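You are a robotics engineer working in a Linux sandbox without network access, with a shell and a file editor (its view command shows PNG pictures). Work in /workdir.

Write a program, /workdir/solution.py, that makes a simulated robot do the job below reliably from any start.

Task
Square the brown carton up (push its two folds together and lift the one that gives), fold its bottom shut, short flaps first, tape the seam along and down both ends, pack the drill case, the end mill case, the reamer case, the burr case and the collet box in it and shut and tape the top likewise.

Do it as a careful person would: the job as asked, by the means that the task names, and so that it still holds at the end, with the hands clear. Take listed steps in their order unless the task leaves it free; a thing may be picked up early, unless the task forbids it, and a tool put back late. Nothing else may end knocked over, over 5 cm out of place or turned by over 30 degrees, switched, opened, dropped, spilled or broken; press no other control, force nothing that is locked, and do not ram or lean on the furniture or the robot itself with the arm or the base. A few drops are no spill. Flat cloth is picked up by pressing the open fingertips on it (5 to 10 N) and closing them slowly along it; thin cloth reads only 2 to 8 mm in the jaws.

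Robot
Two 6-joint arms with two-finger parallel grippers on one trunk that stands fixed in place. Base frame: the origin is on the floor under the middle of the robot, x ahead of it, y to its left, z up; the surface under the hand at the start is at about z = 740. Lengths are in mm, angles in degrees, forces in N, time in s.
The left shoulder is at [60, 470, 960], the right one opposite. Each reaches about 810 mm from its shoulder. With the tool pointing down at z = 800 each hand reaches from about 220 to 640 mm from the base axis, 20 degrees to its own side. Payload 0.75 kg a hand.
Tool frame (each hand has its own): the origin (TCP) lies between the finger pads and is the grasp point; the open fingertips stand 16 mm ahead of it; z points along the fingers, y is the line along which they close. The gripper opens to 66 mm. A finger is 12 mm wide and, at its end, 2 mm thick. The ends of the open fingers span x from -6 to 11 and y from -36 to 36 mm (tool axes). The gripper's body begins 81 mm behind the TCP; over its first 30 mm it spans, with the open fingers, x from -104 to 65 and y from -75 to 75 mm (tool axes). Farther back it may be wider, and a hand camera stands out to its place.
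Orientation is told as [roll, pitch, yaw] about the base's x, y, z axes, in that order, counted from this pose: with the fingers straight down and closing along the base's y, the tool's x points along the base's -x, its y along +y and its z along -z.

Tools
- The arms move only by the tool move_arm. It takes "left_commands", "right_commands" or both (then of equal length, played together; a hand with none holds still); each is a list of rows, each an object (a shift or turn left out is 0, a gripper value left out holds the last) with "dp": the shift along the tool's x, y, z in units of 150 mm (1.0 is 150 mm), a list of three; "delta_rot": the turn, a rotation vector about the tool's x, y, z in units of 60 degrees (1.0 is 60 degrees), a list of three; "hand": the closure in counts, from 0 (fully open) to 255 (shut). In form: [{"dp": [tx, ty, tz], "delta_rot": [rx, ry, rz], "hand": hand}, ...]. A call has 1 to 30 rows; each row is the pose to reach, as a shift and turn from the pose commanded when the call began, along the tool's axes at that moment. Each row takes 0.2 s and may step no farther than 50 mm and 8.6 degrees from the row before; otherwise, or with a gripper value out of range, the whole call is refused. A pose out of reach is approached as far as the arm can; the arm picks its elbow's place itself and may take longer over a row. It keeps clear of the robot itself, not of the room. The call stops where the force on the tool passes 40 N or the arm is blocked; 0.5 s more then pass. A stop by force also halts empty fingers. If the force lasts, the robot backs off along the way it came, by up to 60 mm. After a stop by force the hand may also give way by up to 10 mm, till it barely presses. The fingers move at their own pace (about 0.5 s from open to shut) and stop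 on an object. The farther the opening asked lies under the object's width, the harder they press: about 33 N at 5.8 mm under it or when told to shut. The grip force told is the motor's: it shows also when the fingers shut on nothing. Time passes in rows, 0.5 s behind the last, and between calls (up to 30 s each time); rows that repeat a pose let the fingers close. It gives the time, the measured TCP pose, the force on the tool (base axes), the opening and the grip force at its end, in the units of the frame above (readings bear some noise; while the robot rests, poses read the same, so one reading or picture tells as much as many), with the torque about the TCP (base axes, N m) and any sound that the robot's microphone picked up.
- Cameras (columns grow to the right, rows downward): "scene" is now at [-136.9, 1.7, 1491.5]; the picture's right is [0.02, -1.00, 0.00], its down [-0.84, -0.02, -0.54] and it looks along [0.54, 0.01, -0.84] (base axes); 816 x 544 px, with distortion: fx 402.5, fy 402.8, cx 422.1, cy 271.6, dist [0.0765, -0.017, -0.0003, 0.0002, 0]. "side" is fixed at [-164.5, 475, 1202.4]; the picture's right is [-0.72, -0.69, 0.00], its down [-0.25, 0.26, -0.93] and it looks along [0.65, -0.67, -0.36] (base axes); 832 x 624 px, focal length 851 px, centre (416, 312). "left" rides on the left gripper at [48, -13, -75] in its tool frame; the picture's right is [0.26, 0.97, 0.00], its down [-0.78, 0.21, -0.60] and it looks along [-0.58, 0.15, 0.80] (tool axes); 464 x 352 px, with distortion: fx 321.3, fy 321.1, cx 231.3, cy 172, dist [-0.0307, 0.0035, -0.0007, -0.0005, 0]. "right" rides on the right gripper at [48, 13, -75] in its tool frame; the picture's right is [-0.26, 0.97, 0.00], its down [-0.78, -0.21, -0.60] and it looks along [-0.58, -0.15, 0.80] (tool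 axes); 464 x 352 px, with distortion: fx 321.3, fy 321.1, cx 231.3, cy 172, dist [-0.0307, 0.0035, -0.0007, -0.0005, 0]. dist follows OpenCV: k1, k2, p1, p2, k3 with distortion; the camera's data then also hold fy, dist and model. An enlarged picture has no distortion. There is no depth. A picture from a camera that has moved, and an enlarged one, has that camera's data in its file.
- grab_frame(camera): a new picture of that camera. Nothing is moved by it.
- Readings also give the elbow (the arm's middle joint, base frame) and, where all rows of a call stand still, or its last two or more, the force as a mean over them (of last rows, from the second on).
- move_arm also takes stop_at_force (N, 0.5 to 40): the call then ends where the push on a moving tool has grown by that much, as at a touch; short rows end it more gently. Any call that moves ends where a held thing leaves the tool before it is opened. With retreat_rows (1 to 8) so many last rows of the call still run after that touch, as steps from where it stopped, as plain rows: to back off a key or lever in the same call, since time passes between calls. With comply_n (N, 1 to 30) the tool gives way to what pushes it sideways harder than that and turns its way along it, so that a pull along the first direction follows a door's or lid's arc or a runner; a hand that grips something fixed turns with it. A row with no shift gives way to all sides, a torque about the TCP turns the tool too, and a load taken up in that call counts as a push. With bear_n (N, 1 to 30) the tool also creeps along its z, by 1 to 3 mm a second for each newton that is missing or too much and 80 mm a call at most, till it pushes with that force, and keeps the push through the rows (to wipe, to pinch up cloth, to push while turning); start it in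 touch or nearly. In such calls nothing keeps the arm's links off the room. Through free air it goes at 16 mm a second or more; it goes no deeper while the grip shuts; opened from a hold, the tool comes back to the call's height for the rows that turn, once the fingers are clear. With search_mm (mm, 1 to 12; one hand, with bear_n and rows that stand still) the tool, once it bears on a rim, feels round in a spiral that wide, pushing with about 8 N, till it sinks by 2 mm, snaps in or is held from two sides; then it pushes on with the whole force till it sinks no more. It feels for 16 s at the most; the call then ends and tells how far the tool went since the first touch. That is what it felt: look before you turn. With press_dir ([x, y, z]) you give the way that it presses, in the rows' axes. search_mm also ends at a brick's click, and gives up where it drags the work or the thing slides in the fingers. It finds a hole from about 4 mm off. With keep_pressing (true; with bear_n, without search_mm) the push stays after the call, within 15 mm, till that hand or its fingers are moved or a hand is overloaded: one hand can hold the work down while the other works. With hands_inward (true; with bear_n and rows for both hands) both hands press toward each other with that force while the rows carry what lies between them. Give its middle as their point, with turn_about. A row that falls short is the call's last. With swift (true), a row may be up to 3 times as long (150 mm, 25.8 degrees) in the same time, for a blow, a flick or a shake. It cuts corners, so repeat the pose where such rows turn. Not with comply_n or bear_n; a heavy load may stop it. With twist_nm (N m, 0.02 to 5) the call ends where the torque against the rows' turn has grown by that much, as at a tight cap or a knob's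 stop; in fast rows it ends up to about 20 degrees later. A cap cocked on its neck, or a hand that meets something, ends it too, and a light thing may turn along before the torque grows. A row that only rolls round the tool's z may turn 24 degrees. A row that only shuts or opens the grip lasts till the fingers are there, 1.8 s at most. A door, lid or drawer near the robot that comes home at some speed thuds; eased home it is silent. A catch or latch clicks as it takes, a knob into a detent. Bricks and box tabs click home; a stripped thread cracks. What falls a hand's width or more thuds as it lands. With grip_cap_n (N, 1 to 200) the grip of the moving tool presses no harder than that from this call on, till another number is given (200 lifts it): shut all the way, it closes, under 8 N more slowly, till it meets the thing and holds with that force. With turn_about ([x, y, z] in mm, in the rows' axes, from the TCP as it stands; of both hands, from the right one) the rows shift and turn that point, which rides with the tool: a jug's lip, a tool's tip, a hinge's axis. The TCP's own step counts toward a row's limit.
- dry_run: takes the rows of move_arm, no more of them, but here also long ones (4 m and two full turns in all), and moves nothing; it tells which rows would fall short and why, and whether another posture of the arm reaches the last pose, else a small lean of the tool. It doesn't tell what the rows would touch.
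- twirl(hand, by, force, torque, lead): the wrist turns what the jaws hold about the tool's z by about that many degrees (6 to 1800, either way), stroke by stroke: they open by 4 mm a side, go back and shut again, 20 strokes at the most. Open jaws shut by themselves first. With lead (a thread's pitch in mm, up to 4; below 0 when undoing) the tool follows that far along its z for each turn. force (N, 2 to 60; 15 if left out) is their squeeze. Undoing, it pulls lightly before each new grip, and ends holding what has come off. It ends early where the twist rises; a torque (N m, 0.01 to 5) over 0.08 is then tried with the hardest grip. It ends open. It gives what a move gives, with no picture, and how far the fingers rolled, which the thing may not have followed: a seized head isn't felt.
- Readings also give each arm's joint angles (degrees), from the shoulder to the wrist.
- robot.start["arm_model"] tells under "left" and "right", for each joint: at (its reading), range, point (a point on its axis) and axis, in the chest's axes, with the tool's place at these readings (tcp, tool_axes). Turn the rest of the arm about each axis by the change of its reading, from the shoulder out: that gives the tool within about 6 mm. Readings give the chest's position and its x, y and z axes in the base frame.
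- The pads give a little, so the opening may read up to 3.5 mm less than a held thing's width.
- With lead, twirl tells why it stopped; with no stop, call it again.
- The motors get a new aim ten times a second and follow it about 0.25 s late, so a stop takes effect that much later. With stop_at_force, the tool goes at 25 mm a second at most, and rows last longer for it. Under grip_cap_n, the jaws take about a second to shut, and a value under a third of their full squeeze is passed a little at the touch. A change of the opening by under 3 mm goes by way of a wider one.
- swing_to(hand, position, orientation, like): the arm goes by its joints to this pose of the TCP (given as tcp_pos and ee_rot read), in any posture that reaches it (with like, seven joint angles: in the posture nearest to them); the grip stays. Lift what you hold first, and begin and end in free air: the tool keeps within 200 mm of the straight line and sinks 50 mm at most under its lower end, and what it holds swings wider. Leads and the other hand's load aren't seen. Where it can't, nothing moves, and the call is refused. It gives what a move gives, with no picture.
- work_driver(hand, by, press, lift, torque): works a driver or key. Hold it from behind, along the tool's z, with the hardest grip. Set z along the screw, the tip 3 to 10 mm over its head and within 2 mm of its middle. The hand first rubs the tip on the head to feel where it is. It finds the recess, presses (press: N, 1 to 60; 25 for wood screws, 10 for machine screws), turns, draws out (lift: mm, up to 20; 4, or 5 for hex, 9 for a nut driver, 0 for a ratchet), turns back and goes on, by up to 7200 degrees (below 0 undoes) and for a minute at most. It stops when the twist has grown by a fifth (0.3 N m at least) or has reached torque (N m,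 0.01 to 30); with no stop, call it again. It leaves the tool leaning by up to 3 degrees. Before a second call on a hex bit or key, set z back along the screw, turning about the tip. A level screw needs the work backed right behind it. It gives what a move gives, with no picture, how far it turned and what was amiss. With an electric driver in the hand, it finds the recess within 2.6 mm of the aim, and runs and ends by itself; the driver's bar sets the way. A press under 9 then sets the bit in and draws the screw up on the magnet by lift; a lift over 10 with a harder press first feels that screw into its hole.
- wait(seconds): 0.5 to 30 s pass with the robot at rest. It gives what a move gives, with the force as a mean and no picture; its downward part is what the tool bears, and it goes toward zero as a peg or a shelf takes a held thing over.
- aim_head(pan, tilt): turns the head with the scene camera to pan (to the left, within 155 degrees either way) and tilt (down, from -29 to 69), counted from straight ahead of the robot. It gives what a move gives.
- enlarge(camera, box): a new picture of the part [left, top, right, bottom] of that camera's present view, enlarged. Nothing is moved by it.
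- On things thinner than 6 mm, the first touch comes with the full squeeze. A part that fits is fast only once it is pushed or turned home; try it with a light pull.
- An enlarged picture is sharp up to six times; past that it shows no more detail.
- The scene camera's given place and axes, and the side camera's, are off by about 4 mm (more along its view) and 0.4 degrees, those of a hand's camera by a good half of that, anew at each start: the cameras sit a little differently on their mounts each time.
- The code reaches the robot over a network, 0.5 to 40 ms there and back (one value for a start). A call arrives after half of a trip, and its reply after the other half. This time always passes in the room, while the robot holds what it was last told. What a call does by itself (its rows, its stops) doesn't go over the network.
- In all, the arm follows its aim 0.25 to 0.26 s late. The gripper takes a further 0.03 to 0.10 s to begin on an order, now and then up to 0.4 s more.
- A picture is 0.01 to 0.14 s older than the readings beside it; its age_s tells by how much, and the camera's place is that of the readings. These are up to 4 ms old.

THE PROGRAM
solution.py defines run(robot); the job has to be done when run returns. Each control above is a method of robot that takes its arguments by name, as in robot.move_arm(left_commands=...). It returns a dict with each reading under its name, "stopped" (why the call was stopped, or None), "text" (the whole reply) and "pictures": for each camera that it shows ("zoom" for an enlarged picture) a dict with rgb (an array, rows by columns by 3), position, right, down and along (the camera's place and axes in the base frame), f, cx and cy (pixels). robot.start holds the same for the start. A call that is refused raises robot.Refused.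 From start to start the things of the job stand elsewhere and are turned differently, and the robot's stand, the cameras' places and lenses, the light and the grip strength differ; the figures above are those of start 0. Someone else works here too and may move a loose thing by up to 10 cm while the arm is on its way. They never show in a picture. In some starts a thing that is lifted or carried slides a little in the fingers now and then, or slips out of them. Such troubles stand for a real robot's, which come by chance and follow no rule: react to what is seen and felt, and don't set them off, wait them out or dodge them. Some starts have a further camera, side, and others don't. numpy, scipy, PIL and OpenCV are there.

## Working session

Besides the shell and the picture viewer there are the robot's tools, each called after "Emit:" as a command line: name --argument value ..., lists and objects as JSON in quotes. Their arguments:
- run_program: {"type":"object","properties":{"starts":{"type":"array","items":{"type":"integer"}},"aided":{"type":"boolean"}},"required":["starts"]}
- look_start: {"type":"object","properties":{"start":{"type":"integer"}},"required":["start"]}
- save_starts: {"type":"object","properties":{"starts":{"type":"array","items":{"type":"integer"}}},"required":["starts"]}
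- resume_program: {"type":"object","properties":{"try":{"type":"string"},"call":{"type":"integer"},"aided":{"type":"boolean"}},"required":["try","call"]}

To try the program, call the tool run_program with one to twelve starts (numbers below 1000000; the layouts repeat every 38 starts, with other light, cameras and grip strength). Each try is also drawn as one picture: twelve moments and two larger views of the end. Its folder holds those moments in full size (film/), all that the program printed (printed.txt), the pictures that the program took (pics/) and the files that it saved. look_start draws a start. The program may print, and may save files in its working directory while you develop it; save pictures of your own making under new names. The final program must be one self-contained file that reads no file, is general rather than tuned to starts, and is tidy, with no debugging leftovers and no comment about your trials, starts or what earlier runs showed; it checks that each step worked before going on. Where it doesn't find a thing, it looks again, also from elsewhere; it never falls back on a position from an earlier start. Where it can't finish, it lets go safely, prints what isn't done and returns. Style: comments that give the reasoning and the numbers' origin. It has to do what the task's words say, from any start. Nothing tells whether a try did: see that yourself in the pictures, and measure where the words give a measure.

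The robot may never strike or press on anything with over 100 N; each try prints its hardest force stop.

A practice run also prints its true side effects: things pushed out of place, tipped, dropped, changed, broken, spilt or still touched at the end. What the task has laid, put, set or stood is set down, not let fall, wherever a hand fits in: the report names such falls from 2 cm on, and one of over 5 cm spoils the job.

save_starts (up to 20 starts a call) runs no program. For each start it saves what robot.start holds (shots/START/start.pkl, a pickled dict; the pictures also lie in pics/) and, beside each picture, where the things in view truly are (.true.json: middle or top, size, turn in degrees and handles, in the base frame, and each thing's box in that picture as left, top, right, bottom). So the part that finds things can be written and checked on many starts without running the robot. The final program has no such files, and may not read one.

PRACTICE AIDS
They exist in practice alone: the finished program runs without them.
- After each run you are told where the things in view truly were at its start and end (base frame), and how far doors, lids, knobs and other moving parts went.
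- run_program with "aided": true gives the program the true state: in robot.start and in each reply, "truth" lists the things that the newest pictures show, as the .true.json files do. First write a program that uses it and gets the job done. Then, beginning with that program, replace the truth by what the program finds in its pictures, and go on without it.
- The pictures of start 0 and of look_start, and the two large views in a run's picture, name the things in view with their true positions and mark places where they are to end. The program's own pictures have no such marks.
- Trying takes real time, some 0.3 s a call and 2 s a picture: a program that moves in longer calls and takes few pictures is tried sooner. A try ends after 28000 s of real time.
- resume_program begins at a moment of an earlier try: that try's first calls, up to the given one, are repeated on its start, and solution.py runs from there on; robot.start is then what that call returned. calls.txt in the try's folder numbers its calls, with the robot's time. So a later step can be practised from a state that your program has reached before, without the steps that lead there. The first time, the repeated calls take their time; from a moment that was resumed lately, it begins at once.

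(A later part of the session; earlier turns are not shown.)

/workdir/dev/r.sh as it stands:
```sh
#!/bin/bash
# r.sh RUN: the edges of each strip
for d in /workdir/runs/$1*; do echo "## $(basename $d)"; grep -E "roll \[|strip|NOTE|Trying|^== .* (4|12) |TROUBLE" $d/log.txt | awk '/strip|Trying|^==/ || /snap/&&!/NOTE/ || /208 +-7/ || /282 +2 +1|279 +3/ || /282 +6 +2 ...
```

```bash
cd /workdir/dev; ./r.sh 102 | cut -c1-200 | head -80; ls /workdir/src; wc -l /workdir/src/*.py
```

```text
## 102_start108
[265] roll [-101  -30  282    6    2] read [-95.7 -36.7] true [-118.3    3.4  -39.3] 277  w 23.0  rip
[267] roll [-101  -16  282    6    2] read [-95.6 -20.7] true [-117.6    2.4  -24.3] 277  w 23.0  rip
[283] roll [-96  10 282   2   1] read [-89.8  11.8]  w 22.9 
[285] roll [-81  16 279   3  -7] read [-65.8  11.5] true [-68.4   1.4  13.7] 281  w 21.6  rip
[313] roll [121 -22 208  -7   0] read [107.4 -12.2] true [113.7  -1.9 -19.9] 210  w 21.9 
[314] roll [107 -22 208  -7   0] read [101.6 -19. ]  w 23.2  rip
[316] roll [102 -51 208  -7  -2] read [100.6 -45. ] true [112.9  -4.4 -60.3] 214  w 23.3  rip
[316] strip whole True
[318] roll [-120   32  280] read [-121.7   32.3]  w 21.8  snap
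== [337] 4 fold and tape its bottom t=700 cpu=104
[585] roll [-102  -30  282    6    2] read [-96.4 -33.9] true [-118.2    1.7  -37.4] 277  w 23.2  rip, snap, rip
[604] roll [-96  12 282   2   1] read [-89.9  13.9]  w 22.7 
[606] roll [-81  17 279   3  -7] read [-66.4  11.6] true [-70.3   5.3  13.5] 281  w 22.1  rip
[633] roll [117 -22 208  -7   0] read [106.8 -14. ] true [111.9  -3.  -21.9] 210  w 22.4 
[635] roll [107 -22 208  -7   0] read [101.2 -21.3] true [111.1  -2.5 -35.2] 212  w 23.0  rip
[637] roll [101 -51 208  -7  -2] read [101.1 -46.2] true [112.6  -3.1 -61.5] 214  w 23.0  rip, snap, rip
[637] strip whole True
[639] roll [-120   32  280] read [-122.    31.4]  w 22.1  snap
== [658] 12 fold and tape its top t=1297 cpu=204
## 102_start109
[211] roll [-103  -30  282    6    2] read [-92. -28.] true [-115.1   -2.5  -40.1] 276  w 22.5  rip
[213] roll [-103  -16  282    6    2] read [-92.  -11.7] true [-113.    -3.4  -22.7] 277  w 22.5  rip
[229] roll [-92  10 282   2   1] read [-85.6  19.3]  w 22.7 
[231] roll [-77  15 279   3  -7] read [-65.5  18.8] true [-67.5   0.1  12.9] 280  w 22.0  rip
[261] roll [123 -10 208  -7   0] read [112.5   4.9] true [119.2  -5.1 -13. ] 212  w 22.9 
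[262] roll [112 -10 208  -7   0] read [108.8  -0.2]  w 23.5  rip
[264] roll [109 -39 208  -7  -2] read [108.5 -27.3] true [118.7  -3.3 -49.2] 214  w 23.5  rip
[264] strip whole True
[266] roll [-120   32  280] read [-122.9   40.8]  w 22.0  snap
== [285] 4 fold and tape its bottom t=595 cpu=94
[522] roll [-100  -30  282    6    2] read [-90.7 -35.9] true [-113.2    0.5  -47.9] 276  w 23.3  rip, snap, rip
[524] roll [-100  -16  282    6    2] read [-90.7 -21.4] true [-113.3    0.6  -32.9] 276  w 23.3  rip
[546] roll [-91  20 282   2   1] read [-80.6  21.8]  w 22.7 
[548] roll [-76  22 279   3  -7] read [-60.9  18. ] true [-63.6   1.3  13.4] 281  w 21.8  rip
[576] roll [123 -16 208  -7   0] read [114.1  -7.2]  w 22.2 
[578] roll [114 -16 208  -7   0] read [108.7 -14.9] true [117.2  -6.2 -33. ] 212  w 23.0  rip
[580] roll [109 -45 208  -7  -2] read [107.9 -39. ] true [118.1  -6.5 -57.3] 213  w 23.0  rip, snap, rip
[580] strip whole True
[582] roll [-120   32  280] read [-123.1   32.2]  w 21.9  snap
== [601] 12 fold and tape its top t=1173 cpu=190
## 102_start110
[220] roll [-105  -30  282    6    2] read [-97.  -24.9] true [-118.9   -1.3  -31.1] 277  w 22.8  rip
[222] roll [-105  -16  282    6    2] read [-97.   -9.4] true [-119.5   -2.7  -16.7] 277  w 22.8  rip
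[234] roll [-97   4 282   2   1] read [-89.3  13.4] true [-110.    -4.1    7.3] 277  w 22.8 
[236] roll [-82  12 279   3  -7] read [-70.2  14.6] true [-76.8   0.9  12.8] 279  w 21.6  rip
[263] roll [115 -14 208  -7   0] read [105.9  -1.1] true [113.6  -2.9 -11.1] 212  w 22.5  rip
[264] roll [106 -14 208  -7   0] read [102.3  -5.9]  w 22.7  rip
[266] roll [102 -43 208  -7  -2] read [100.9 -31.6] true [113.8  -3.1 -47.5] 214  w 22.7  rip
[266] strip whole True
[268] roll [-120   32  280] read [-124.2   40.6]  w 21.9  snap
== [287] 4 fold and tape its bottom t=618 cpu=100
Trying to fold and tape its top: the left fingers do not keep both long flaps down.
== [509] TROUBLE t=1052 cpu=179
[554] roll [-104  -30  282    6    2] read [-97.6 -34.7] true [-118.     1.7  -44.1] 277  w 22.6  rip, snap, rip
[556] roll [-104  -16  282    6    2] read [-96.6 -18.3] true [-116.2    0.2  -27.6] 278  w 22.6  rip
[574] roll [-97  14 282   2   1] read [-88.3  17.2]  w 22.5 
[576] roll [-82  21 279   3  -7] read [-70.1  18. ] true [-74.3   2.   13.6] 280  w 21.5  rip
Trying to fold and tape its top: the right hand cannot reach [244.  98. 975.].
== [596] TROUBLE t=1190 cpu=200
== [598] TROUBLE t=1191 cpu=200
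## 102_start111
Trying to make room: stopped in row 6 (left hand): the held thing left the tool; the commanded pose is now the measured one.
== [68] TROUBLE t=168 cpu=32
[277] roll [-108  -30  282    6    2] read [-105.4  -25.5] true [-113.2    6.2  -26.8] 278  w 22.4  rip
[279] roll [-108  -16  282    6    2] read [-102.3  -13.1] true [-115.     4.5  -16. ] 277  w 22.5  rip
[290] roll [-102    2  282    2    1] read [-96.1  11.1]  w 22.2 
[292] roll [-87   9 279   3  -7] read [-75.   11.5] true [-72.1   5.2  13.4] 280  w 21.7  rip
[317] roll [113 -15 208  -7   0] read [105.8  -4.5]  w 22.2  rip
[319] roll [106 -15 208  -7   0] read [102.  -6.] true [118.3   1.8 -19.2] 214  w 22.6 
[321] roll [102 -44 208  -7  -2] read [ 98.5 -34.3] true [117.2   2.6 -50. ] 215  w 23.1  rip, rip
[321] strip whole True
[323] roll [-120   32  280] read [-125.1   39.5]  w 21.8  snap
== [342] 4 fold and tape its bottom t=725 cpu=116
[574] roll [-108  -30  282    6    2] read [-102.5  -35.8] true [-114.4    4.5  -43.5] 278  w 22.2  rip, snap, rip
[576] roll [-108  -16  282    6    2] read [-101.6  -21.7] true [-115.4    3.6  -31. ] 277  w 22.6  rip
[596] roll [-102   16  282    2    1] read [-92.9  18.6]  w 22.7 
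[598] roll [-87  19 279   3  -7] read [-102.9   -3. ] true [-116.3   16.6  -10.9] 272  w 22.2  rip
[600] roll [-87  24 279   3  -7] read [-71.3  16.7] true [-67.8   5.1  13.3] 281  w 21.5  rip
[626] roll [121 -19 208  -7   0] read [112.6 -18.3]  w 21.7 
a_model.py
b_arms.py
c_vision.py
d_eyes.py
e_paths.py
f_plan.py
g_job.py
   234 /workdir/src/a_model.py
   278 /workdir/src/b_arms.py
   549 /workdir/src/c_vision.py
   113 /workdir/src/d_eyes.py
   290 /workdir/src/e_paths.py
   218 /workdir/src/f_plan.py
   722 /workdir/src/g_job.py
  2404 total
```

```bash
cd /workdir; sed -n 1,380p src/g_job.py
```

```text
# ---------------------------------------------------------------------------------------------
# The job

def moved(before, after, limit=12):
    """Whether two sightings (x, y, yaw, ...) differ by more than sightings do."""
    return np.hypot(*np.subtract(after[:2], before[:2])) > limit or abs(wrap(after[2] - before[2])) > 8


class Job:
    """Each step begins with a look and ends with a check, so that it can be tried again."""

    def __init__(self, robot):
        self.motion = Motion(robot)
        self.eyes = Eyes(self.motion)
        self.layout = self.flat = self.drag = self.lying = self.carton = self.gun = None
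        self.grip = None                    # how the right hand holds the gun
        self.taped = False                  # a strip is laid, and has yet to be checked
        self.held = None                    # the case in a hand, the hand, and the path it came by
        self.sunk = NONE                    # how far under its plan that hand found the table
        self.upset = set()                  # cases that may not lie label up any more

    # Looking

    def find(self, name, near, view):
        """A case that a hand has lost or missed may lie on any side, and then look like the gun's handle."""
        gun = [placed(solid, self.gun, GUN_HEIGHT) for solid, _ in GUN_PARTS]
        return find_case(view, name, vec(*near[:2], TABLE), (0, 90, 180) if name in self.upset else (0,), gun)

    def look_at_case(self, name, near=vec(460, 80, 0), width=800):
        return self.eyes.search(name, partial(self.find, name, near), vec(*near[:2], TABLE), width)

    def look_from_above(self, name):
        """The carton may hide a case from the head, but not from a hand over it."""
        point, obstacles = vec(*self.layout.cases[name][:2], TABLE), self.layout.obstacles(name)
        options = [(hand, tip_at(point + 200 * Z - back * heading(way), leaning(heading(way), lean)))
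                   for back, lean in ((50, -15), (120, 0)) for hand in HANDS for way in range(0, 360, 30)]
        hand, pose = max(options, key=lambda option: min(ease(*option, 66, obstacles), 30))
        self.motion.begin({hand: [pose]}, {hand: 66})
        seen = self.find(name, point, self.eyes.hand_view(hand))
        self.motion.rest(hand)
        return seen

    def locate(self, name):
        """Look for a case where it was, from above, and all over the table."""
        place = self.layout.cases[name]
        seen = self.find(name, place, self.eyes.view(vec(*place[:2], TABLE), 450))
        seen = self.look_from_above(name) if seen is None else seen
        self.layout.cases[name] = self.look_at_case(name, place) if seen is None else seen

    def look_at_gun(self, near, width=550, rolls=(0,)):
        return self.eyes.search('tape gun', partial(find_gun, rolls=rolls), vec(*near[:2], GUN_HEIGHT), width)

    def look_for(self, find, guess, height):
        return self.eyes.search('carton', lambda view: find(view, self.eyes.card(view), guess),
                                vec(*guess[:2], height), 560)

    def look_at_flat(self):
        self.flat = self.look_for(find_flat_again, self.flat, TABLE)
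        return self.flat

    def look_at_lying(self):
        self.lying = self.look_for(find_lying, self.lying, TABLE + SHORT / 2)
        return self.lying

    def look(self, **expected):
        self.carton = self.look_for(find_standing, self.carton._replace(**expected), self.carton.height - 40)
        return self.carton

    def approach(self, look, route, jaws):
        """Bring the hands to the start of a route over a thing. It may have been moved meanwhile,
        so look again from there; the first, unhindered look counts if the two agree."""
        found = look()
        for _ in range(3):
            self.motion.begin(route(found), jaws)
            if not moved(found, look()):
                return found
            self.motion.rest(*HANDS)
            found = look()
        raise Trouble('the work does not stay in its place')

    def survey(self):
        motion, eyes = self.motion, self.eyes
        motion.glide({hand: [motion.folded(hand), REST[hand]] for hand in HANDS})
        eyes.calibrate()
        self.flat = eyes.search('flat carton', find_flat, vec(420, -270, TABLE), 800)
        self.gun = self.look_at_gun(vec(480, -570), 750)
        cases = {name: self.look_at_case(name) for name in CASES}
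        table = eyes.map_table([placed(block(size * Z / 2, size), cases[name]) for name, (_, size) in CASES.items()]
                               + [placed(block(*part), self.gun, GUN_HEIGHT) for part in GUN_SHAPE]
                               + [placed(SHEET, self.flat)])
        fixed = [PLATE] + gun_boxes(self.gun) + table.behind()
        self.drag = plan_drag(self.flat, fixed)
        self.layout = Layout(table, fixed, traffic(self.drag, self.gun), cases)

    # The cases

    def aim_at(self, name, hand, grasp, height):
        """Bring the open hand over a case; its camera has the last look, from a little behind."""
        motion, cases, opening = self.motion, self.layout.cases, CASES[name][1][1] + 16
        place, obstacles = cases[name], self.layout.obstacles(name)
        pose = on_table(name, grasp, place)
        top = lifting(hand, pose, height)[-1]
        hovers = [shifted(lifting(hand, pose, up)[-1], -back * heading(place[2] + grasp.turn))
                  for up, back in ((80, 45), (100, 25), (80, 10), (60, 0))]
        hover = max(hovers, key=lambda option: min(
            12, *(ease(hand, passed, opening, obstacles) for passed in blend(top, option, 4))))
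        motion.travel({hand: postures(hand, top)[0][0]}, {hand: opening})
        motion.move(hand, hover)
        motion.trim(hand)
        seen = self.find(name, place, self.eyes.hand_view(hand))
        if seen is None:
            motion.move(hand, top)
            motion.rest(hand)
            self.locate(name)
            seen = cases[name]
            motion.travel({hand: postures(hand, top)[0][0]})
        turn = wrap(seen[2] - place[2], 360 / len(grasps(name, packing=True)))
        cases[name] = vec(*seen[:2], place[2] + turn, seen[3])
        if moved(place, cases[name], 20):
            raise Trouble(f'the {name} has been moved')

    def pick(self, name, hand, grasp, height):
        """Take a case and lift it. The cases are so low that the fingers first feel for the table."""
        motion = self.motion
        self.aim_at(name, hand, grasp, height)
        path = lifting(hand, on_table(name, grasp, self.layout.cases[name]), height)
        motion.move(hand, path[1])
        motion.settle(hand)
        upset, self.upset = self.upset, self.upset | {name}
        gap = hand_points(path[0], motion.opening(hand))[:, 2].min() - TABLE
        motion.move(hand, shifted(path[0], -gap * Z), shifted(path[0], -(gap + 3) * Z)._replace(push=-3 * Z), step=10)
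        self.sunk = (path[0].p[2] - gap - motion.pose(hand).p[2]) * Z
        if self.sunk[2] < -13:
            raise Trouble(f'the fingers came down on something, not beside the {name}')
        path = [shifted(pose, -self.sunk) for pose in path]
        motion.move(hand, path[0])
        motion.grip({hand: 0}, grip_cap_n=200)
        self.check_held(name, hand)
        self.held = name, hand, path
        motion.move(hand, *path[1:], step=20)
        self.check_held(name, hand)
        self.upset = upset

    def check_held(self, name, hand):
        if not -6 < self.motion.opening(hand) - CASES[name][1][1] < 5:
            raise Trouble(f'the {name} is not squarely in the jaws ({self.motion.opening(hand)} mm)')

    def set_down(self, path, opening):
        """Carry the case to the first pose of a path, and on till it bears on what is under it."""
        motion, (name, hand, _) = self.motion, self.held
        motion.glide({hand: [postures(hand, path[0])[0][0]]})
        motion.trim(hand)
        motion.move(hand, *path[1:-1], step=15)
        motion.settle(hand)
        motion.move(hand, path[-1]._replace(push=-1.5 * Z), step=6)
        if motion.lag(hand)[2] < -15:
            raise Trouble(f'the {name} is caught on something above its place')
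        motion.grip({hand: motion.opening(hand) + opening + 1})
        self.held = None
        motion.move(hand, *path[-2::-1], step=20)
        motion.rest(hand)

    def draw(self, hand, path):
        """Move a thing under the fingertips."""
        motion = self.motion
        motion.travel({hand: postures(hand, path[0])[0][0]}, {hand: 0})
        motion.move(hand, path[1], step=15)
        motion.settle(hand)
        motion.move(hand, *path[2:], step=8)
        motion.rest(hand)

    def draw_case(self, name, plan):
        """Tells whether there was a way to."""
        if plan:
            self.upset.add(name)
            self.draw(*plan)
            self.locate(name)
        return bool(plan)

    def lay_flat(self, name):
        """Find a case, and tip it over if it stands on a narrow side."""
        layout, (_, width, height) = self.layout, CASES[name][1]
        self.locate(name)
        for _ in range(3):
            if layout.cases[name][3] != 90 or abs(width - height) < 5:
                return
            self.draw_case(name, layout.toppling(name))
        raise Trouble(f'the {name} stands on its edge')

    def improve(self, names):
        """Put the first of these cases that allows it in a better place, or else draw one nearer."""
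        layout = self.layout
        for name in names:
            if move := layout.parking(name):
                hand, grasp, place = move
                self.pick(name, hand, grasp, layout.carry)
                self.set_down(lifting(hand, shifted(on_table(name, grasp, place), -self.sunk), layout.carry)[::-1], 16)
                layout.cases[name] = self.look_at_case(name, place, 400)
                layout.parked.add(name)
                return True
        return any(not layout.all_holds(name) and self.draw_case(name, layout.drawing_near(name)) for name in names)

    def clear_table(self):
        layout = self.layout
        layout.carton = [Box(vec(*self.flat[:2], TABLE), rot(Z, self.flat[2]), vec(175, 123, 12))]
        for name in CASES:
            self.lay_flat(name)
        for _ in range(3 * len(CASES)):
            if not self.improve(layout.to_move()):
                break
        for name in filter(layout.in_the_way, CASES):
            raise Trouble(f'there is no room to move the {name} out of the way')

    def is_packed(self, name):
        return shows_inside(self.eyes.view(self.carton.rim, 400), self.carton, name)

    def pack(self, name):
        carton, layout = self.look(), self.layout
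        layout.carton, layout.carry = carton_boxes(carton), 190
        if not self.is_packed(name):        # it may have slipped from the fingers over the carton
            self.lay_flat(name)
            for _ in range(3):
                if layout.packing(name, layout.cases[name], carton)[0] > 0 or not self.improve([name]):
                    break
            room, hand, grasp = layout.packing(name, layout.cases[name], carton)
            if room < -6:
                raise Trouble(f'the {name} cannot be taken from where it lies')
            self.pick(name, hand, grasp, 190)
            carton = self.carton if moved(carton, self.look()) else carton
            self.set_down([shifted(in_carton(name, grasp, carton, *how), -self.sunk)
                           for how in ((175, 0), (60, 0.8), (30, 1), (0, 1))], 8)
            if not self.is_packed(name):
                raise Trouble(f'the {name} does not show in the carton')
        del layout.cases[name]

    # The carton

    def drag_flat(self):
        """Drag the flat carton under the open right fingertips, pressed on with 6 N. It follows
        only 60 % of their turn, so a large one is overdone, and made before it goes on its way."""
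        motion, via, end = self.motion, self.drag[1], self.drag[-1]

        def places(start):
            start = vec(*start[:2], wrap(start[2] + 90) - 90)
            turn = end[2] - start[2]
            return stirred(start, via, end if abs(turn) < 16 else vec(*via[:2], start[2] + np.clip(1.4 * turn, -70, 70)))

        way = places(self.approach(self.look_at_flat, lambda start: {
            RIGHT: [pressing_flat(start, 70)] + [pressing_flat(place) for place in places(start)]}, {RIGHT: 66}))
        motion.move(RIGHT, pressing_flat(way[0], 15))
        motion.settle(RIGHT)
        motion.move(RIGHT, *(pressing_flat(place, push=6) for place in way), step=8, turn=2)
        motion.move(RIGHT, pressing_flat(way[-1]), pressing_flat(way[-1], 70))
        motion.rest(RIGHT)
        self.flat = self.eyes.search('flat carton', find_flat, vec(*way[-1][:2], TABLE), 600)

    def place_flat(self):
        self.look_at_flat()
        for _ in range(6):
            if not moved(self.drag[-1], self.flat, 20):
                return
            self.drag_flat()
        raise Trouble('the flat carton does not follow the fingers')

    def start_fold(self, place, height):
        """Push the folds together and lift the right one; tells whether it gave, and if not lays
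        the carton down again. The flat carton's creases lie only 3 mm off the line of the push,
        so the fold gives only to 22 N from a fingertip 3 to 9 mm over the table, which is felt
        for first. By 35 degrees, a fold that gives has brought the hands 16 mm closer."""
        motion, way = self.motion, heading(place[2])
        motion.both(beside_folds(place, 20))
        motion.settle(*HANDS)
        motion.both(beside_folds(place, 0, 3), step=5)
        level = tip_of(motion.pose(RIGHT))[2] + height
        for ahead, share in ((0, 1), (3, 0.8), (3, 0.7), (3, 0.6)):
            rise = level - tip_of(motion.pose(RIGHT))[2]
            motion.lift(RIGHT, share * rise * Z - ahead * way)
        offset = (motion.goal(RIGHT).p - squaring(place, 2)[1].p)[2] * Z

        def push(*steps):
            pairs = [squaring(place, *how) for how in steps]
            motion.both(*((left, right._replace(p=right.p + offset)) for left, right in pairs), step=8)
            return np.linalg.norm(tip_of(motion.pose(LEFT)) - tip_of(motion.pose(RIGHT)))

        if push((2, 0), (2, 6), (2, 20), (4, 22)) - push((10, 20), (20, 13), (35, 8)) > 7:
            return True
        push((15, 8), (2, 4), (2, 0))
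        motion.both(beside_folds(place, 8), beside_folds(place, 20))
        return False

    def square_up(self):
        """Lift the fold that gives, and take the carton as far past square as it springs back."""
        motion = self.motion
        self.place_flat()
        place = self.approach(self.look_at_flat, lambda place: by_hand(
            [beside_folds(place, 80)] + [squaring(place, angle) for angle in (2, 35, 65, 95)]), {LEFT: 0, RIGHT: 0})
        way = heading(place[2])
        if not any(self.start_fold(place, height) for height in (6.5, 8, 5)):
            raise Trouble('the fold did not give')
        motion.both(*(squaring(place, *how) for how in ((50, 6), (65, 5), (80, 4), (95, 3))), step=8)
        # From here the right fingertips' friction holds the carton, and the left make way.
        motion.move(RIGHT, squaring(place, 98, inward=8)[1])
        motion.move(LEFT, *(shifted(motion.goal(LEFT), up * Z - back * way) for back, up in ((30, 15), (150, 165))))
        motion.move(RIGHT, *(squaring(place, angle, inward=inward)[1] for angle, inward in (
            (106, 6), (114, 4.5), (122, 3), (130, 1), (136, 1), (125, 1), (112, 1), (100, 1), (92, -2))), step=10)
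        motion.move(RIGHT, *(shifted(motion.goal(RIGHT), 20 * Z + back * way) for back in (0, 50)), step=10)
        motion.rest(*HANDS)
        self.lying = vec(*(vec(*place[:2], 0) - 80 * way)[:2], place[2], 3)
        if abs(self.look_at_lying()[3]) > 25:
            raise Trouble('the carton has not stayed square')

    def stand_up(self):
        """Turn the carton onto its top flaps, so that its bottom is uppermost."""
        motion, high = self.motion, vec(*FOLDING[:2], TABLE + 165)

        def route(lying):
            middle, yaw = lying_middle(lying), lying[2] + 180
            way = [standing_up(middle + 120 * Z, yaw, 0, gap=70), standing_up(middle, yaw, 0, gap=25),
                   standing_up(middle, yaw, 0), standing_up(middle, yaw, 0, 10)]
            way += [standing_up(middle + k * (high - middle), yaw, roll, 10)
                    for k, roll in ((0.3, 5), (0.6, 15), (1, 45))]
            return way + [standing_up(high, yaw + k * wrap(FOLDING.yaw - yaw), 45 + 45 * k, 10)
                          for k in (0.25, 0.5, 0.75, 1)]

        way = route(self.approach(self.look_at_lying, lambda lying: by_hand(route(lying)), {LEFT: 60, RIGHT: 0}))
        motion.both(way[1])
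        motion.settle(*HANDS)
        motion.both(*way[2:4], step=8)
        motion.both(*way[4:], step=12, turn=4)
        middle = FOLDING.rim - 50 * Z
        motion.both(*(standing_up(middle, FOLDING.yaw, 90, *how) for how in ((10, 0), (0, 3), (0, 20))), step=8)
        left, right = standing_up(middle + 168 * Z, FOLDING.yaw, 90, gap=45)
        motion.both((tip_at(tip_of(left), rot(FOLDING.across, -35) @ left.R), right))
        motion.rest(*HANDS)
        self.carton = FOLDING
        self.look()

    def fold_short_flaps(self):
        """Bend the short flaps in, press them down inside, and pinch each till it stands 19 degrees
        from its wall or meets the cases. The crease springs back by 57 degrees from there, and a
        short flap that stays over 5 degrees up would jam the long ones with its edges."""
        motion = self.motion
        carton = self.approach(self.look, lambda carton: by_hand(short_flaps(carton)), {LEFT: 56, RIGHT: 56})
        way = short_flaps(carton)
        motion.both(way[1], step=15)
        motion.settle(*HANDS)
        motion.both(*way[2:], step=8)
        for _ in range(2):
            depths = {hand: carton.height - 3 - tip_of(motion.pose(hand))[2] for hand in HANDS}
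            if min(depths.values()) < 15:
                raise Trouble('a short flap did not go down inside')
            motion.pinch({hand: 3.5 + depth * sin(19) / cos(19) for hand, depth in depths.items()}, 15)
        motion.call('wait', seconds=1)
        motion.pinch({LEFT: 56, RIGHT: 56}, 200)
        motion.both(*([short_flap(carton, hand, *how) for hand in HANDS] for how in ((40, 0), (25, 55), (-25, 85))),
                    step=15)
        motion.rest(*HANDS)
        if min(self.look(flaps=(90, 90) + carton.flaps[2:]).flaps[:2]) < 70:
            raise Trouble('a short flap has not stayed down')

    def fold_long_flaps(self):
        """Bend both long flaps in at once; the left hand then keeps them down alone."""
        motion = self.motion

        def first(carton):
            return min(0, min(carton.flaps[2:]) - 25) if min(carton.flaps[2:]) < -20 else 0

        def route(carton):
            near = long_flaps(carton, first(carton), gap=20, beyond=40)
            return ([[shifted(pose, 50 * Z) for pose in near], near,
                     long_flaps(carton, first(carton), gap=20 if first(carton) == 0 else 0)]
                    + [long_flaps(carton, angle) for angle in (0, 45, 90)] + [long_flaps(carton, 90, roll=0)])

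        carton = self.carton = self.approach(self.look, lambda carton: by_hand(route(carton)), {LEFT: 60, RIGHT: 0})
        motion.both(*route(carton)[1:3])
        motion.settle(*HANDS)
        pushes = motion.bend(partial(long_flaps, carton), np.arange(90, first(carton), -10)[::-1], vec(4, 4))
        motion.move(LEFT, *(long_flaps(carton, 90, pushes + 3, roll=roll)[0] for roll in (-40, -20, 0)), turn=4)
```

```bash
cd /workdir; sed -n 380,722p src/g_job.py
```

```text
        motion.move(LEFT, *(long_flaps(carton, 90, pushes + 3, roll=roll)[0] for roll in (-40, -20, 0)), turn=4)
        motion.lift(RIGHT, 80 * Z + 40 * carton.across)
        motion.rest(RIGHT)
        carton = self.look(flaps=(90,) * 4)
        far, near = (tip_of(motion.pose(LEFT), side) - carton.rim for side in (31, -31))
        if far[2] + near[2] > 28 or min(-far @ carton.across, near @ carton.across) < 8:
            raise Trouble('the left fingers do not keep both long flaps down')

    # The tape gun

    def round_gun(self):
        """What the gun has to keep clear of."""
        cases = [case_box(name, place) for name, place in self.layout.cases.items()]
        return [PLATE] + cases + self.layout.table.behind() + carton_boxes(self.carton)

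    def take_handle(self, pose):
        motion = self.motion
        motion.move(RIGHT, shifted(pose, 40 * Z))
        motion.settle(RIGHT)
        motion.move(RIGHT, pose, step=10)
        motion.grip({RIGHT: 0}, grip_cap_n=200)
        if not 17 < motion.opening(RIGHT) < 28:
            raise Trouble(f'the gun\'s handle is not squarely in the jaws ({motion.opening(RIGHT)} mm)')

    def leave_handle(self):
        motion = self.motion
        motion.grip({RIGHT: 50})
        self.grip = None
        motion.lift(RIGHT, 30 * Z - 50 * motion.goal(RIGHT).R[:, 2])
        motion.rest(RIGHT)

    def lay_gun_back(self, up):
        """Lift the gun along a path by its handle's end, and lay it on its plate in its place."""
        motion, arm, down = self.motion, self.motion.arms[RIGHT], laying_gun(self.gun)
        motion.travel({RIGHT: postures(RIGHT, up[0])[0][0]}, {RIGHT: 50})
        motion.trim(RIGHT)
        self.take_handle(up[1])
        arm.load = GUN_WEIGHT, NONE
        motion.move(RIGHT, *up[2:], step=12)
        motion.glide({RIGHT: [postures(RIGHT, down[0])[0][0]]})
        motion.move(RIGHT, *down[1:-1], step=12)
        arm.load = 0.0, NONE
        motion.move(RIGHT, down[-1], step=5)
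        self.leave_handle()

    def restore_gun(self):
        """See that the gun lies on its plate near its place; it may have slipped from the fingers."""
        for _ in range(6):
            place = self.look_at_gun(self.gun, 900, GUN_LIES)
            if place[3] == 0 and np.hypot(*(place - self.gun)[:2]) < 40 and abs(wrap(place[2] - self.gun[2])) < 20:
                return
            place = self.look_at_gun(place, 550, GUN_LIES)
            if up := abs(place[3]) != 90 and hanging_gun(place, self.round_gun()):
                self.lay_gun_back(up)
            elif plan := drawing_gun(place, self.round_gun()):
                self.draw(*plan)
            else:
                break
        raise Trouble('the tape gun cannot be brought back to its place')

    def fetch_gun(self):
        motion = self.motion
        pose = on_gun(self.approach(lambda: self.look_at_gun(self.gun), lambda place: {
            RIGHT: [shifted(on_gun(place), height * Z) for height in (110, 0)]}, {RIGHT: 50}))
        self.take_handle(pose)
        self.grip = gun_grip(50)
        motion.arms[RIGHT].load = GUN_WEIGHT, self.grip.R.T @ vec(80, 10, 0)
        motion.move(RIGHT, shifted(pose, 40 * Z), step=8)
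        motion.move(RIGHT, shifted(pose, 110 * Z))

    def carry_gun(self, pose):
        motion, arm, end = self.motion, self.motion.arms[RIGHT], postures(RIGHT, pose)[0][0]
        if arm.guessed or arm.q[4] < 0:
            return motion.travel({RIGHT: end})
        table = Box(vec(0, 0, TABLE), np.eye(3), vec(2000, 2000, 25))
        motion.glide({RIGHT: gun_route(arm.q, end, self.grip, [table] + self.round_gun())})

    def roller(self):
        """Where the gun's roller is: along the seam, and over the rim."""
        pose = self.motion.pose(RIGHT)
        point = pose.p + pose.R @ self.grip.R.T @ (ROLLER - self.grip.p) - self.carton.rim
        return point @ self.carton.along, point[2]

    def roll(self, *way, step=6):
        self.motion.move(RIGHT, *(gunning(self.carton, self.grip, *how) for how in way), step=step, turn=3)

    def look_at_grip(self):
        motion = self.motion
        pose = motion.pose(RIGHT)
        grip = find_grip(self.eyes.view(pose.p - 40 * Z, 500), pose, self.grip)
        if grip is None or not 17 < motion.opening(RIGHT) < 28:
            raise Trouble('the gun is not squarely in the hand')
        self.grip = grip

    def steady_carton(self):
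        """The left fingertips press on the far long flap, beside the gun's way."""
        motion, carton = self.motion, self.carton
        press = tip_at(carton.rim + 10 * carton.along - 55 * carton.across + 2 * Z,
                       leaning(-heading(carton.yaw - 55), 40, -90))
        motion.lift(LEFT, 30 * Z + 10 * carton.along)
        motion.move(LEFT, shifted(press, 35 * Z), jaw=0)
        motion.move(LEFT, press, press._replace(push=-12 * Z), step=10)

    def roll_up(self):
        """Press the tape on 58 mm down the right end, and roll up and over the edge. Wrist and jaws
        have 20 mm of play at the roller, and the handle may have slid in them, so each push is
        counted from where the roller is felt to bear. The tape sticks from about 4 N on."""
        self.roll(BEFORE_END, step=20)
        self.look_at_grip()
        self.roll((-145, -55, 282), step=20)
        self.motion.settle(RIGHT)
        self.roll((-135, -58, 282), (-116, -58, 282), (-116, -58, 282, (7, 0)))
        wall = self.roller()[0]
        self.roll((wall, -58, 282, (6, 0)), (wall, -30, 282, (6, 2)))
        self.motion.heard = ''
        self.roll((wall, -16, 282, (6, 2)), step=3)
        wall = self.roller()[0]
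        for level in range(-12, 40, 2):
            self.roll((wall, level, 282, (5, 1)))
            ahead = self.roller()[0] - wall
            if ahead > 3:
                break
        else:
            raise Trouble('the roller did not come to the first edge')
        # The roller's middle is now about as far over the rim as it is ahead of the wall. The push
        # is eased, or the soft arm would make it leap too far for the tape.
        self.roll((wall, level, 282, (2, 1)), step=3)
        for top in level - min(ahead, 14) + vec(12, 17, 22):
            self.roll((wall, top + 5, 281, (2, 0)), (wall + 8, top, 280, (2, -7)), (wall + 15, top, 279, (3, -7)), step=3)
            if self.roller()[0] > wall + 14:
                return self.roll((-20, self.roller()[1], 276, (3, -7)))
        raise Trouble('the roller did not get over the first edge')

    def roll_down(self):
        """Tilt the gun, feel for the far edge, and roll down the left end. The roller, of radius
        14 mm, would climb back unless it is wholly over the edge before it bears on the end. The
        tape snaps at a gap of 40 mm, but also, harmlessly, where it meets another strip down an
        end. Tells whether it stayed whole from edge to edge."""
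        for along, tilt in ((20, 262), (40, 240), (55, 222), (65, 208)):
            self.roll((along, self.roller()[1], tilt, (3, -7)))
        level = self.roller()[1]
        for along in range(69, 140, 4):
            self.roll((along, level + 3, 208, (3, -8)))
            if self.roller()[1] < level - 8:
                break
        else:
            raise Trouble('the roller did not drop over the far edge')
        for down in range(1, 40, 4):
            if self.roller()[1] < level - 22:
                break
            self.roll((along, level - down, 208, (3, -8)))
        for _ in range(2):
            self.roll((self.roller()[0], level - 25, 208, (-7, 0)), step=3)
        whole = 'snap' not in self.motion.heard
        self.roll((self.roller()[0], level - 54, 208, (-7, -2)), step=3)
        return whole and self.roller()[1] < level - 30

    def cut_tape(self):
        """Tilted and drawn away, the gun cuts the tape. It then goes back over the carton."""
        along, height = self.roller()
        self.roll((along + 10, height, 222), (along + 45, height + 5, 250))
        self.roll((150, 60, 255), (0, 60, 275), (-120, 32, 280), step=20)

    def tape(self):
        """Once the tape holds the flaps, the left hand leaves the seam. A strip that has a gap
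        gets another on top."""
        motion = self.motion
        self.carry_gun(gunning(self.carton, self.grip, *BEFORE_END))
        for strip in range(3):
            self.roll_up()
            if strip == 0:
                self.steady_carton()
            whole = self.roll_down()
            self.cut_tape()
            if whole:
                motion.lift(LEFT, 40 * Z)
                motion.rest(LEFT)
                return
        raise Trouble('the tape did not run in one piece')

    def return_gun(self):
        motion, pose = self.motion, on_gun(self.gun)
        self.carry_gun(shifted(pose, 110 * Z))
        motion.move(RIGHT, shifted(pose, 40 * Z))
        motion.settle(RIGHT)
        motion.move(RIGHT, shifted(pose, 12 * Z), step=5)
        motion.arms[RIGHT].load = 0.0, NONE
        motion.move(RIGHT, pose, step=3)
        self.leave_handle()

    def check_tape(self):
        """The right end faces away from the head, so the right hand looks at it."""
        motion, carton = self.motion, self.look()
        if min(carton.flaps[2:]) < 80 or not shows_tape(self.eyes.view(carton.rim, 400), carton, 1):
            raise Trouble('the tape does not run along the seam and down its left end')
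        way = heading(carton.yaw - 15)
        motion.begin({RIGHT: [tip_at(carton.sides[1][0] - 80 * way + 45 * Z, leaning(way, 30))]}, {RIGHT: 66})
        view = self.eyes.hand_view(RIGHT)
        motion.rest(RIGHT)
        if not shows_tape(view, carton, -1):
            raise Trouble('the tape does not run down the right end')

    def seal(self):
        self.restore_gun()
        if not self.taped:
            if moved(FOLDING, self.look(), 25) or abs(self.carton.skew) > 8:
                self.set_straight()
            if max(self.carton.flaps[2:]) < 25:     # else the long flaps cover the short ones
                self.fold_short_flaps()
            self.fold_long_flaps()
            self.fetch_gun()
            self.tape()
            self.taped = True
            self.return_gun()
            self.restore_gun()
        self.taped = False
        self.check_tape()

    def turn_over(self):
        """Turn the carton onto its taped bottom, at the place for packing."""
        motion, high = self.motion, vec(*(FOLDING.rim + PACKING.rim)[:2] / 2, TABLE + 175)

        def route(carton):
            middle, yaw = carton.rim - DEPTH / 2 * Z, carton.yaw
            way = [turning_over(middle + 120 * Z, yaw, 180, gap=60), turning_over(middle, yaw, 180, gap=25),
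                   turning_over(middle, yaw, 180), turning_over(middle, yaw, 180, 10),
                   turning_over(vec(*middle[:2], high[2]), yaw, 180, 10)]
            way += [turning_over(high, np.interp(roll, [120, 180], [PACKING.yaw, yaw]), roll, 10)
                    for roll in range(160, -1, -20)]
            return way + [turning_over(PACKING.rim - 8 * Z, PACKING.yaw, 0, 10)]

        way = route(self.approach(self.look, lambda carton: by_hand(route(carton)), {LEFT: 60, RIGHT: 0}))
        motion.both(way[1])
        motion.settle(*HANDS)
        motion.both(*way[2:4], step=8)
        motion.both(*way[4:], step=12, turn=4)
        self.leave(PACKING.rim - DEPTH / 2 * Z, PACKING.yaw)
        self.carton = PACKING
        self.look(flaps=(0,) * 4)

    def leave(self, middle, yaw):
        self.motion.both(turning_over(middle, yaw, 0, 10), step=6)
        self.motion.both(*(turning_over(middle + 4 * Z, yaw, 0, gap=gap) for gap in (3, 25)), step=8)
        self.motion.both(turning_over(middle + 180 * Z, yaw, 0, gap=45))
        self.motion.rest(*HANDS)

    def spread_long_flaps(self):
        """Bend the long flaps outward, so that a hand fits in. Each hand pushes the harder the
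        more it trails, which keeps the two in balance and the carton in its place."""
        motion = self.motion

        def route(carton):
            return ([spreading(carton, 0, gap=10, beyond=beyond) for beyond in (53, 0)]
                    + [spreading(carton, angle) for angle in range(0, 121, 15)])

        carton = self.approach(self.look, lambda carton: by_hand(route(carton)), {LEFT: 0, RIGHT: 64})
        motion.both(route(carton)[1])
        motion.bend(partial(spreading, carton), range(10, 116, 15), vec(4, 4))
        motion.call('wait', seconds=3)
        motion.both(*(spreading(carton, angle, gap=5) for angle in (100, 80, 60)),
                    spreading(carton, 30, gap=10, beyond=73), step=12)
        motion.rest(*HANDS)
        if max(self.look(flaps=PACKING.flaps).flaps[2:]) > -35:
            raise Trouble('the long flaps have not stayed spread')

    def set_straight(self):
        """Slide the carton between the hands to the place for folding. The two left fingertips
        also bring the short wall square to the line of the push. They hold it 35 mm under the
        rim, which keeps the left gripper over the robot's deck."""
        motion, goal = self.motion, FOLDING._replace(height=self.carton.height)

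        def route(carton):
            middle, yaw = carton.rim - 35 * Z, carton.yaw
            way = [turning_over(middle + 160 * Z, yaw, 0, gap=50), turning_over(middle, yaw, 0, gap=25),
                   turning_over(middle, yaw, 0), turning_over(middle, yaw, 0, 10)]
            return way + [turning_over(middle + k * (goal.rim - carton.rim), yaw + k * (goal.yaw - yaw), 0, 10)
                          for k in (0.25, 0.5, 0.75, 1)]

        way = route(self.approach(self.look, lambda carton: by_hand(route(carton)), {LEFT: 60, RIGHT: 0}))
        motion.both(way[1])
        motion.settle(*HANDS)
        motion.both(*way[2:], step=8, turn=3)
        self.leave(goal.rim - 35 * Z, goal.yaw)
        if moved(goal, self.look(x=goal.x, y=goal.y, yaw=goal.yaw, skew=0), 25) or abs(self.carton.skew) > 10:
            raise Trouble('the carton does not stand square in its place')

    # The whole

    def withdraw(self):
        """After a trouble: lay what is held back where it came from, and take the hands away."""
        motion = self.motion
        if motion.opening(RIGHT) < 10:
            self.grip = None
        if not self.grip:
            motion.arms[RIGHT].load = 0.0, NONE
        if self.held:
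            self.upset.add(self.held[0])
            self.held = self.held if motion.opening(self.held[1]) > 10 else None
        for hand in (RIGHT, LEFT):
            loaded = hand == RIGHT and self.grip or self.held and hand == self.held[1]
            if not loaded and 4 < motion.opening(hand) < 50:
                motion.pinch({hand: motion.opening(hand) + 15}, 200)
            motion.back_out(hand)
        if self.grip:
            self.return_gun()
        if self.held:
            _, hand, path = self.held
            motion.travel({hand: postures(hand, path[-1])[0][0]})
            self.set_down(path[::-1], 16)

    def attempt(self, words, step, *arguments):
        """Try a step up to four times; tells whether it worked."""
        for _ in range(4):
            try:
                step(*arguments)
                return True
            except Trouble as trouble:
                print(f'Trying to {words}: {trouble}.')
            for _ in range(3):
                try:
                    self.withdraw()
                    break
                except Trouble as trouble:
                    print(f'Withdrawing: {trouble}.')
            else:
                break
        return False

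    def steps(self):
        return [('look over the table', self.survey), ('make room', self.clear_table),
                ('square the carton up', self.square_up),
                ('stand it bottom up', self.stand_up), ('fold and tape its bottom', self.seal),
                ('turn it over', self.turn_over), ('spread its flaps', self.spread_long_flaps),
                *((f'pack the {name}', self.pack, name) for name in CASES),
                ('fold and tape its top', self.seal)]


def run(robot):
    job = Job(robot)
    steps = job.steps()
    while steps and job.attempt(*steps[0]):
        del steps[0]
    print('Not done: ' + '; '.join(step[0] for step in steps) + '.' if steps else 'The carton is packed and sealed.')
```

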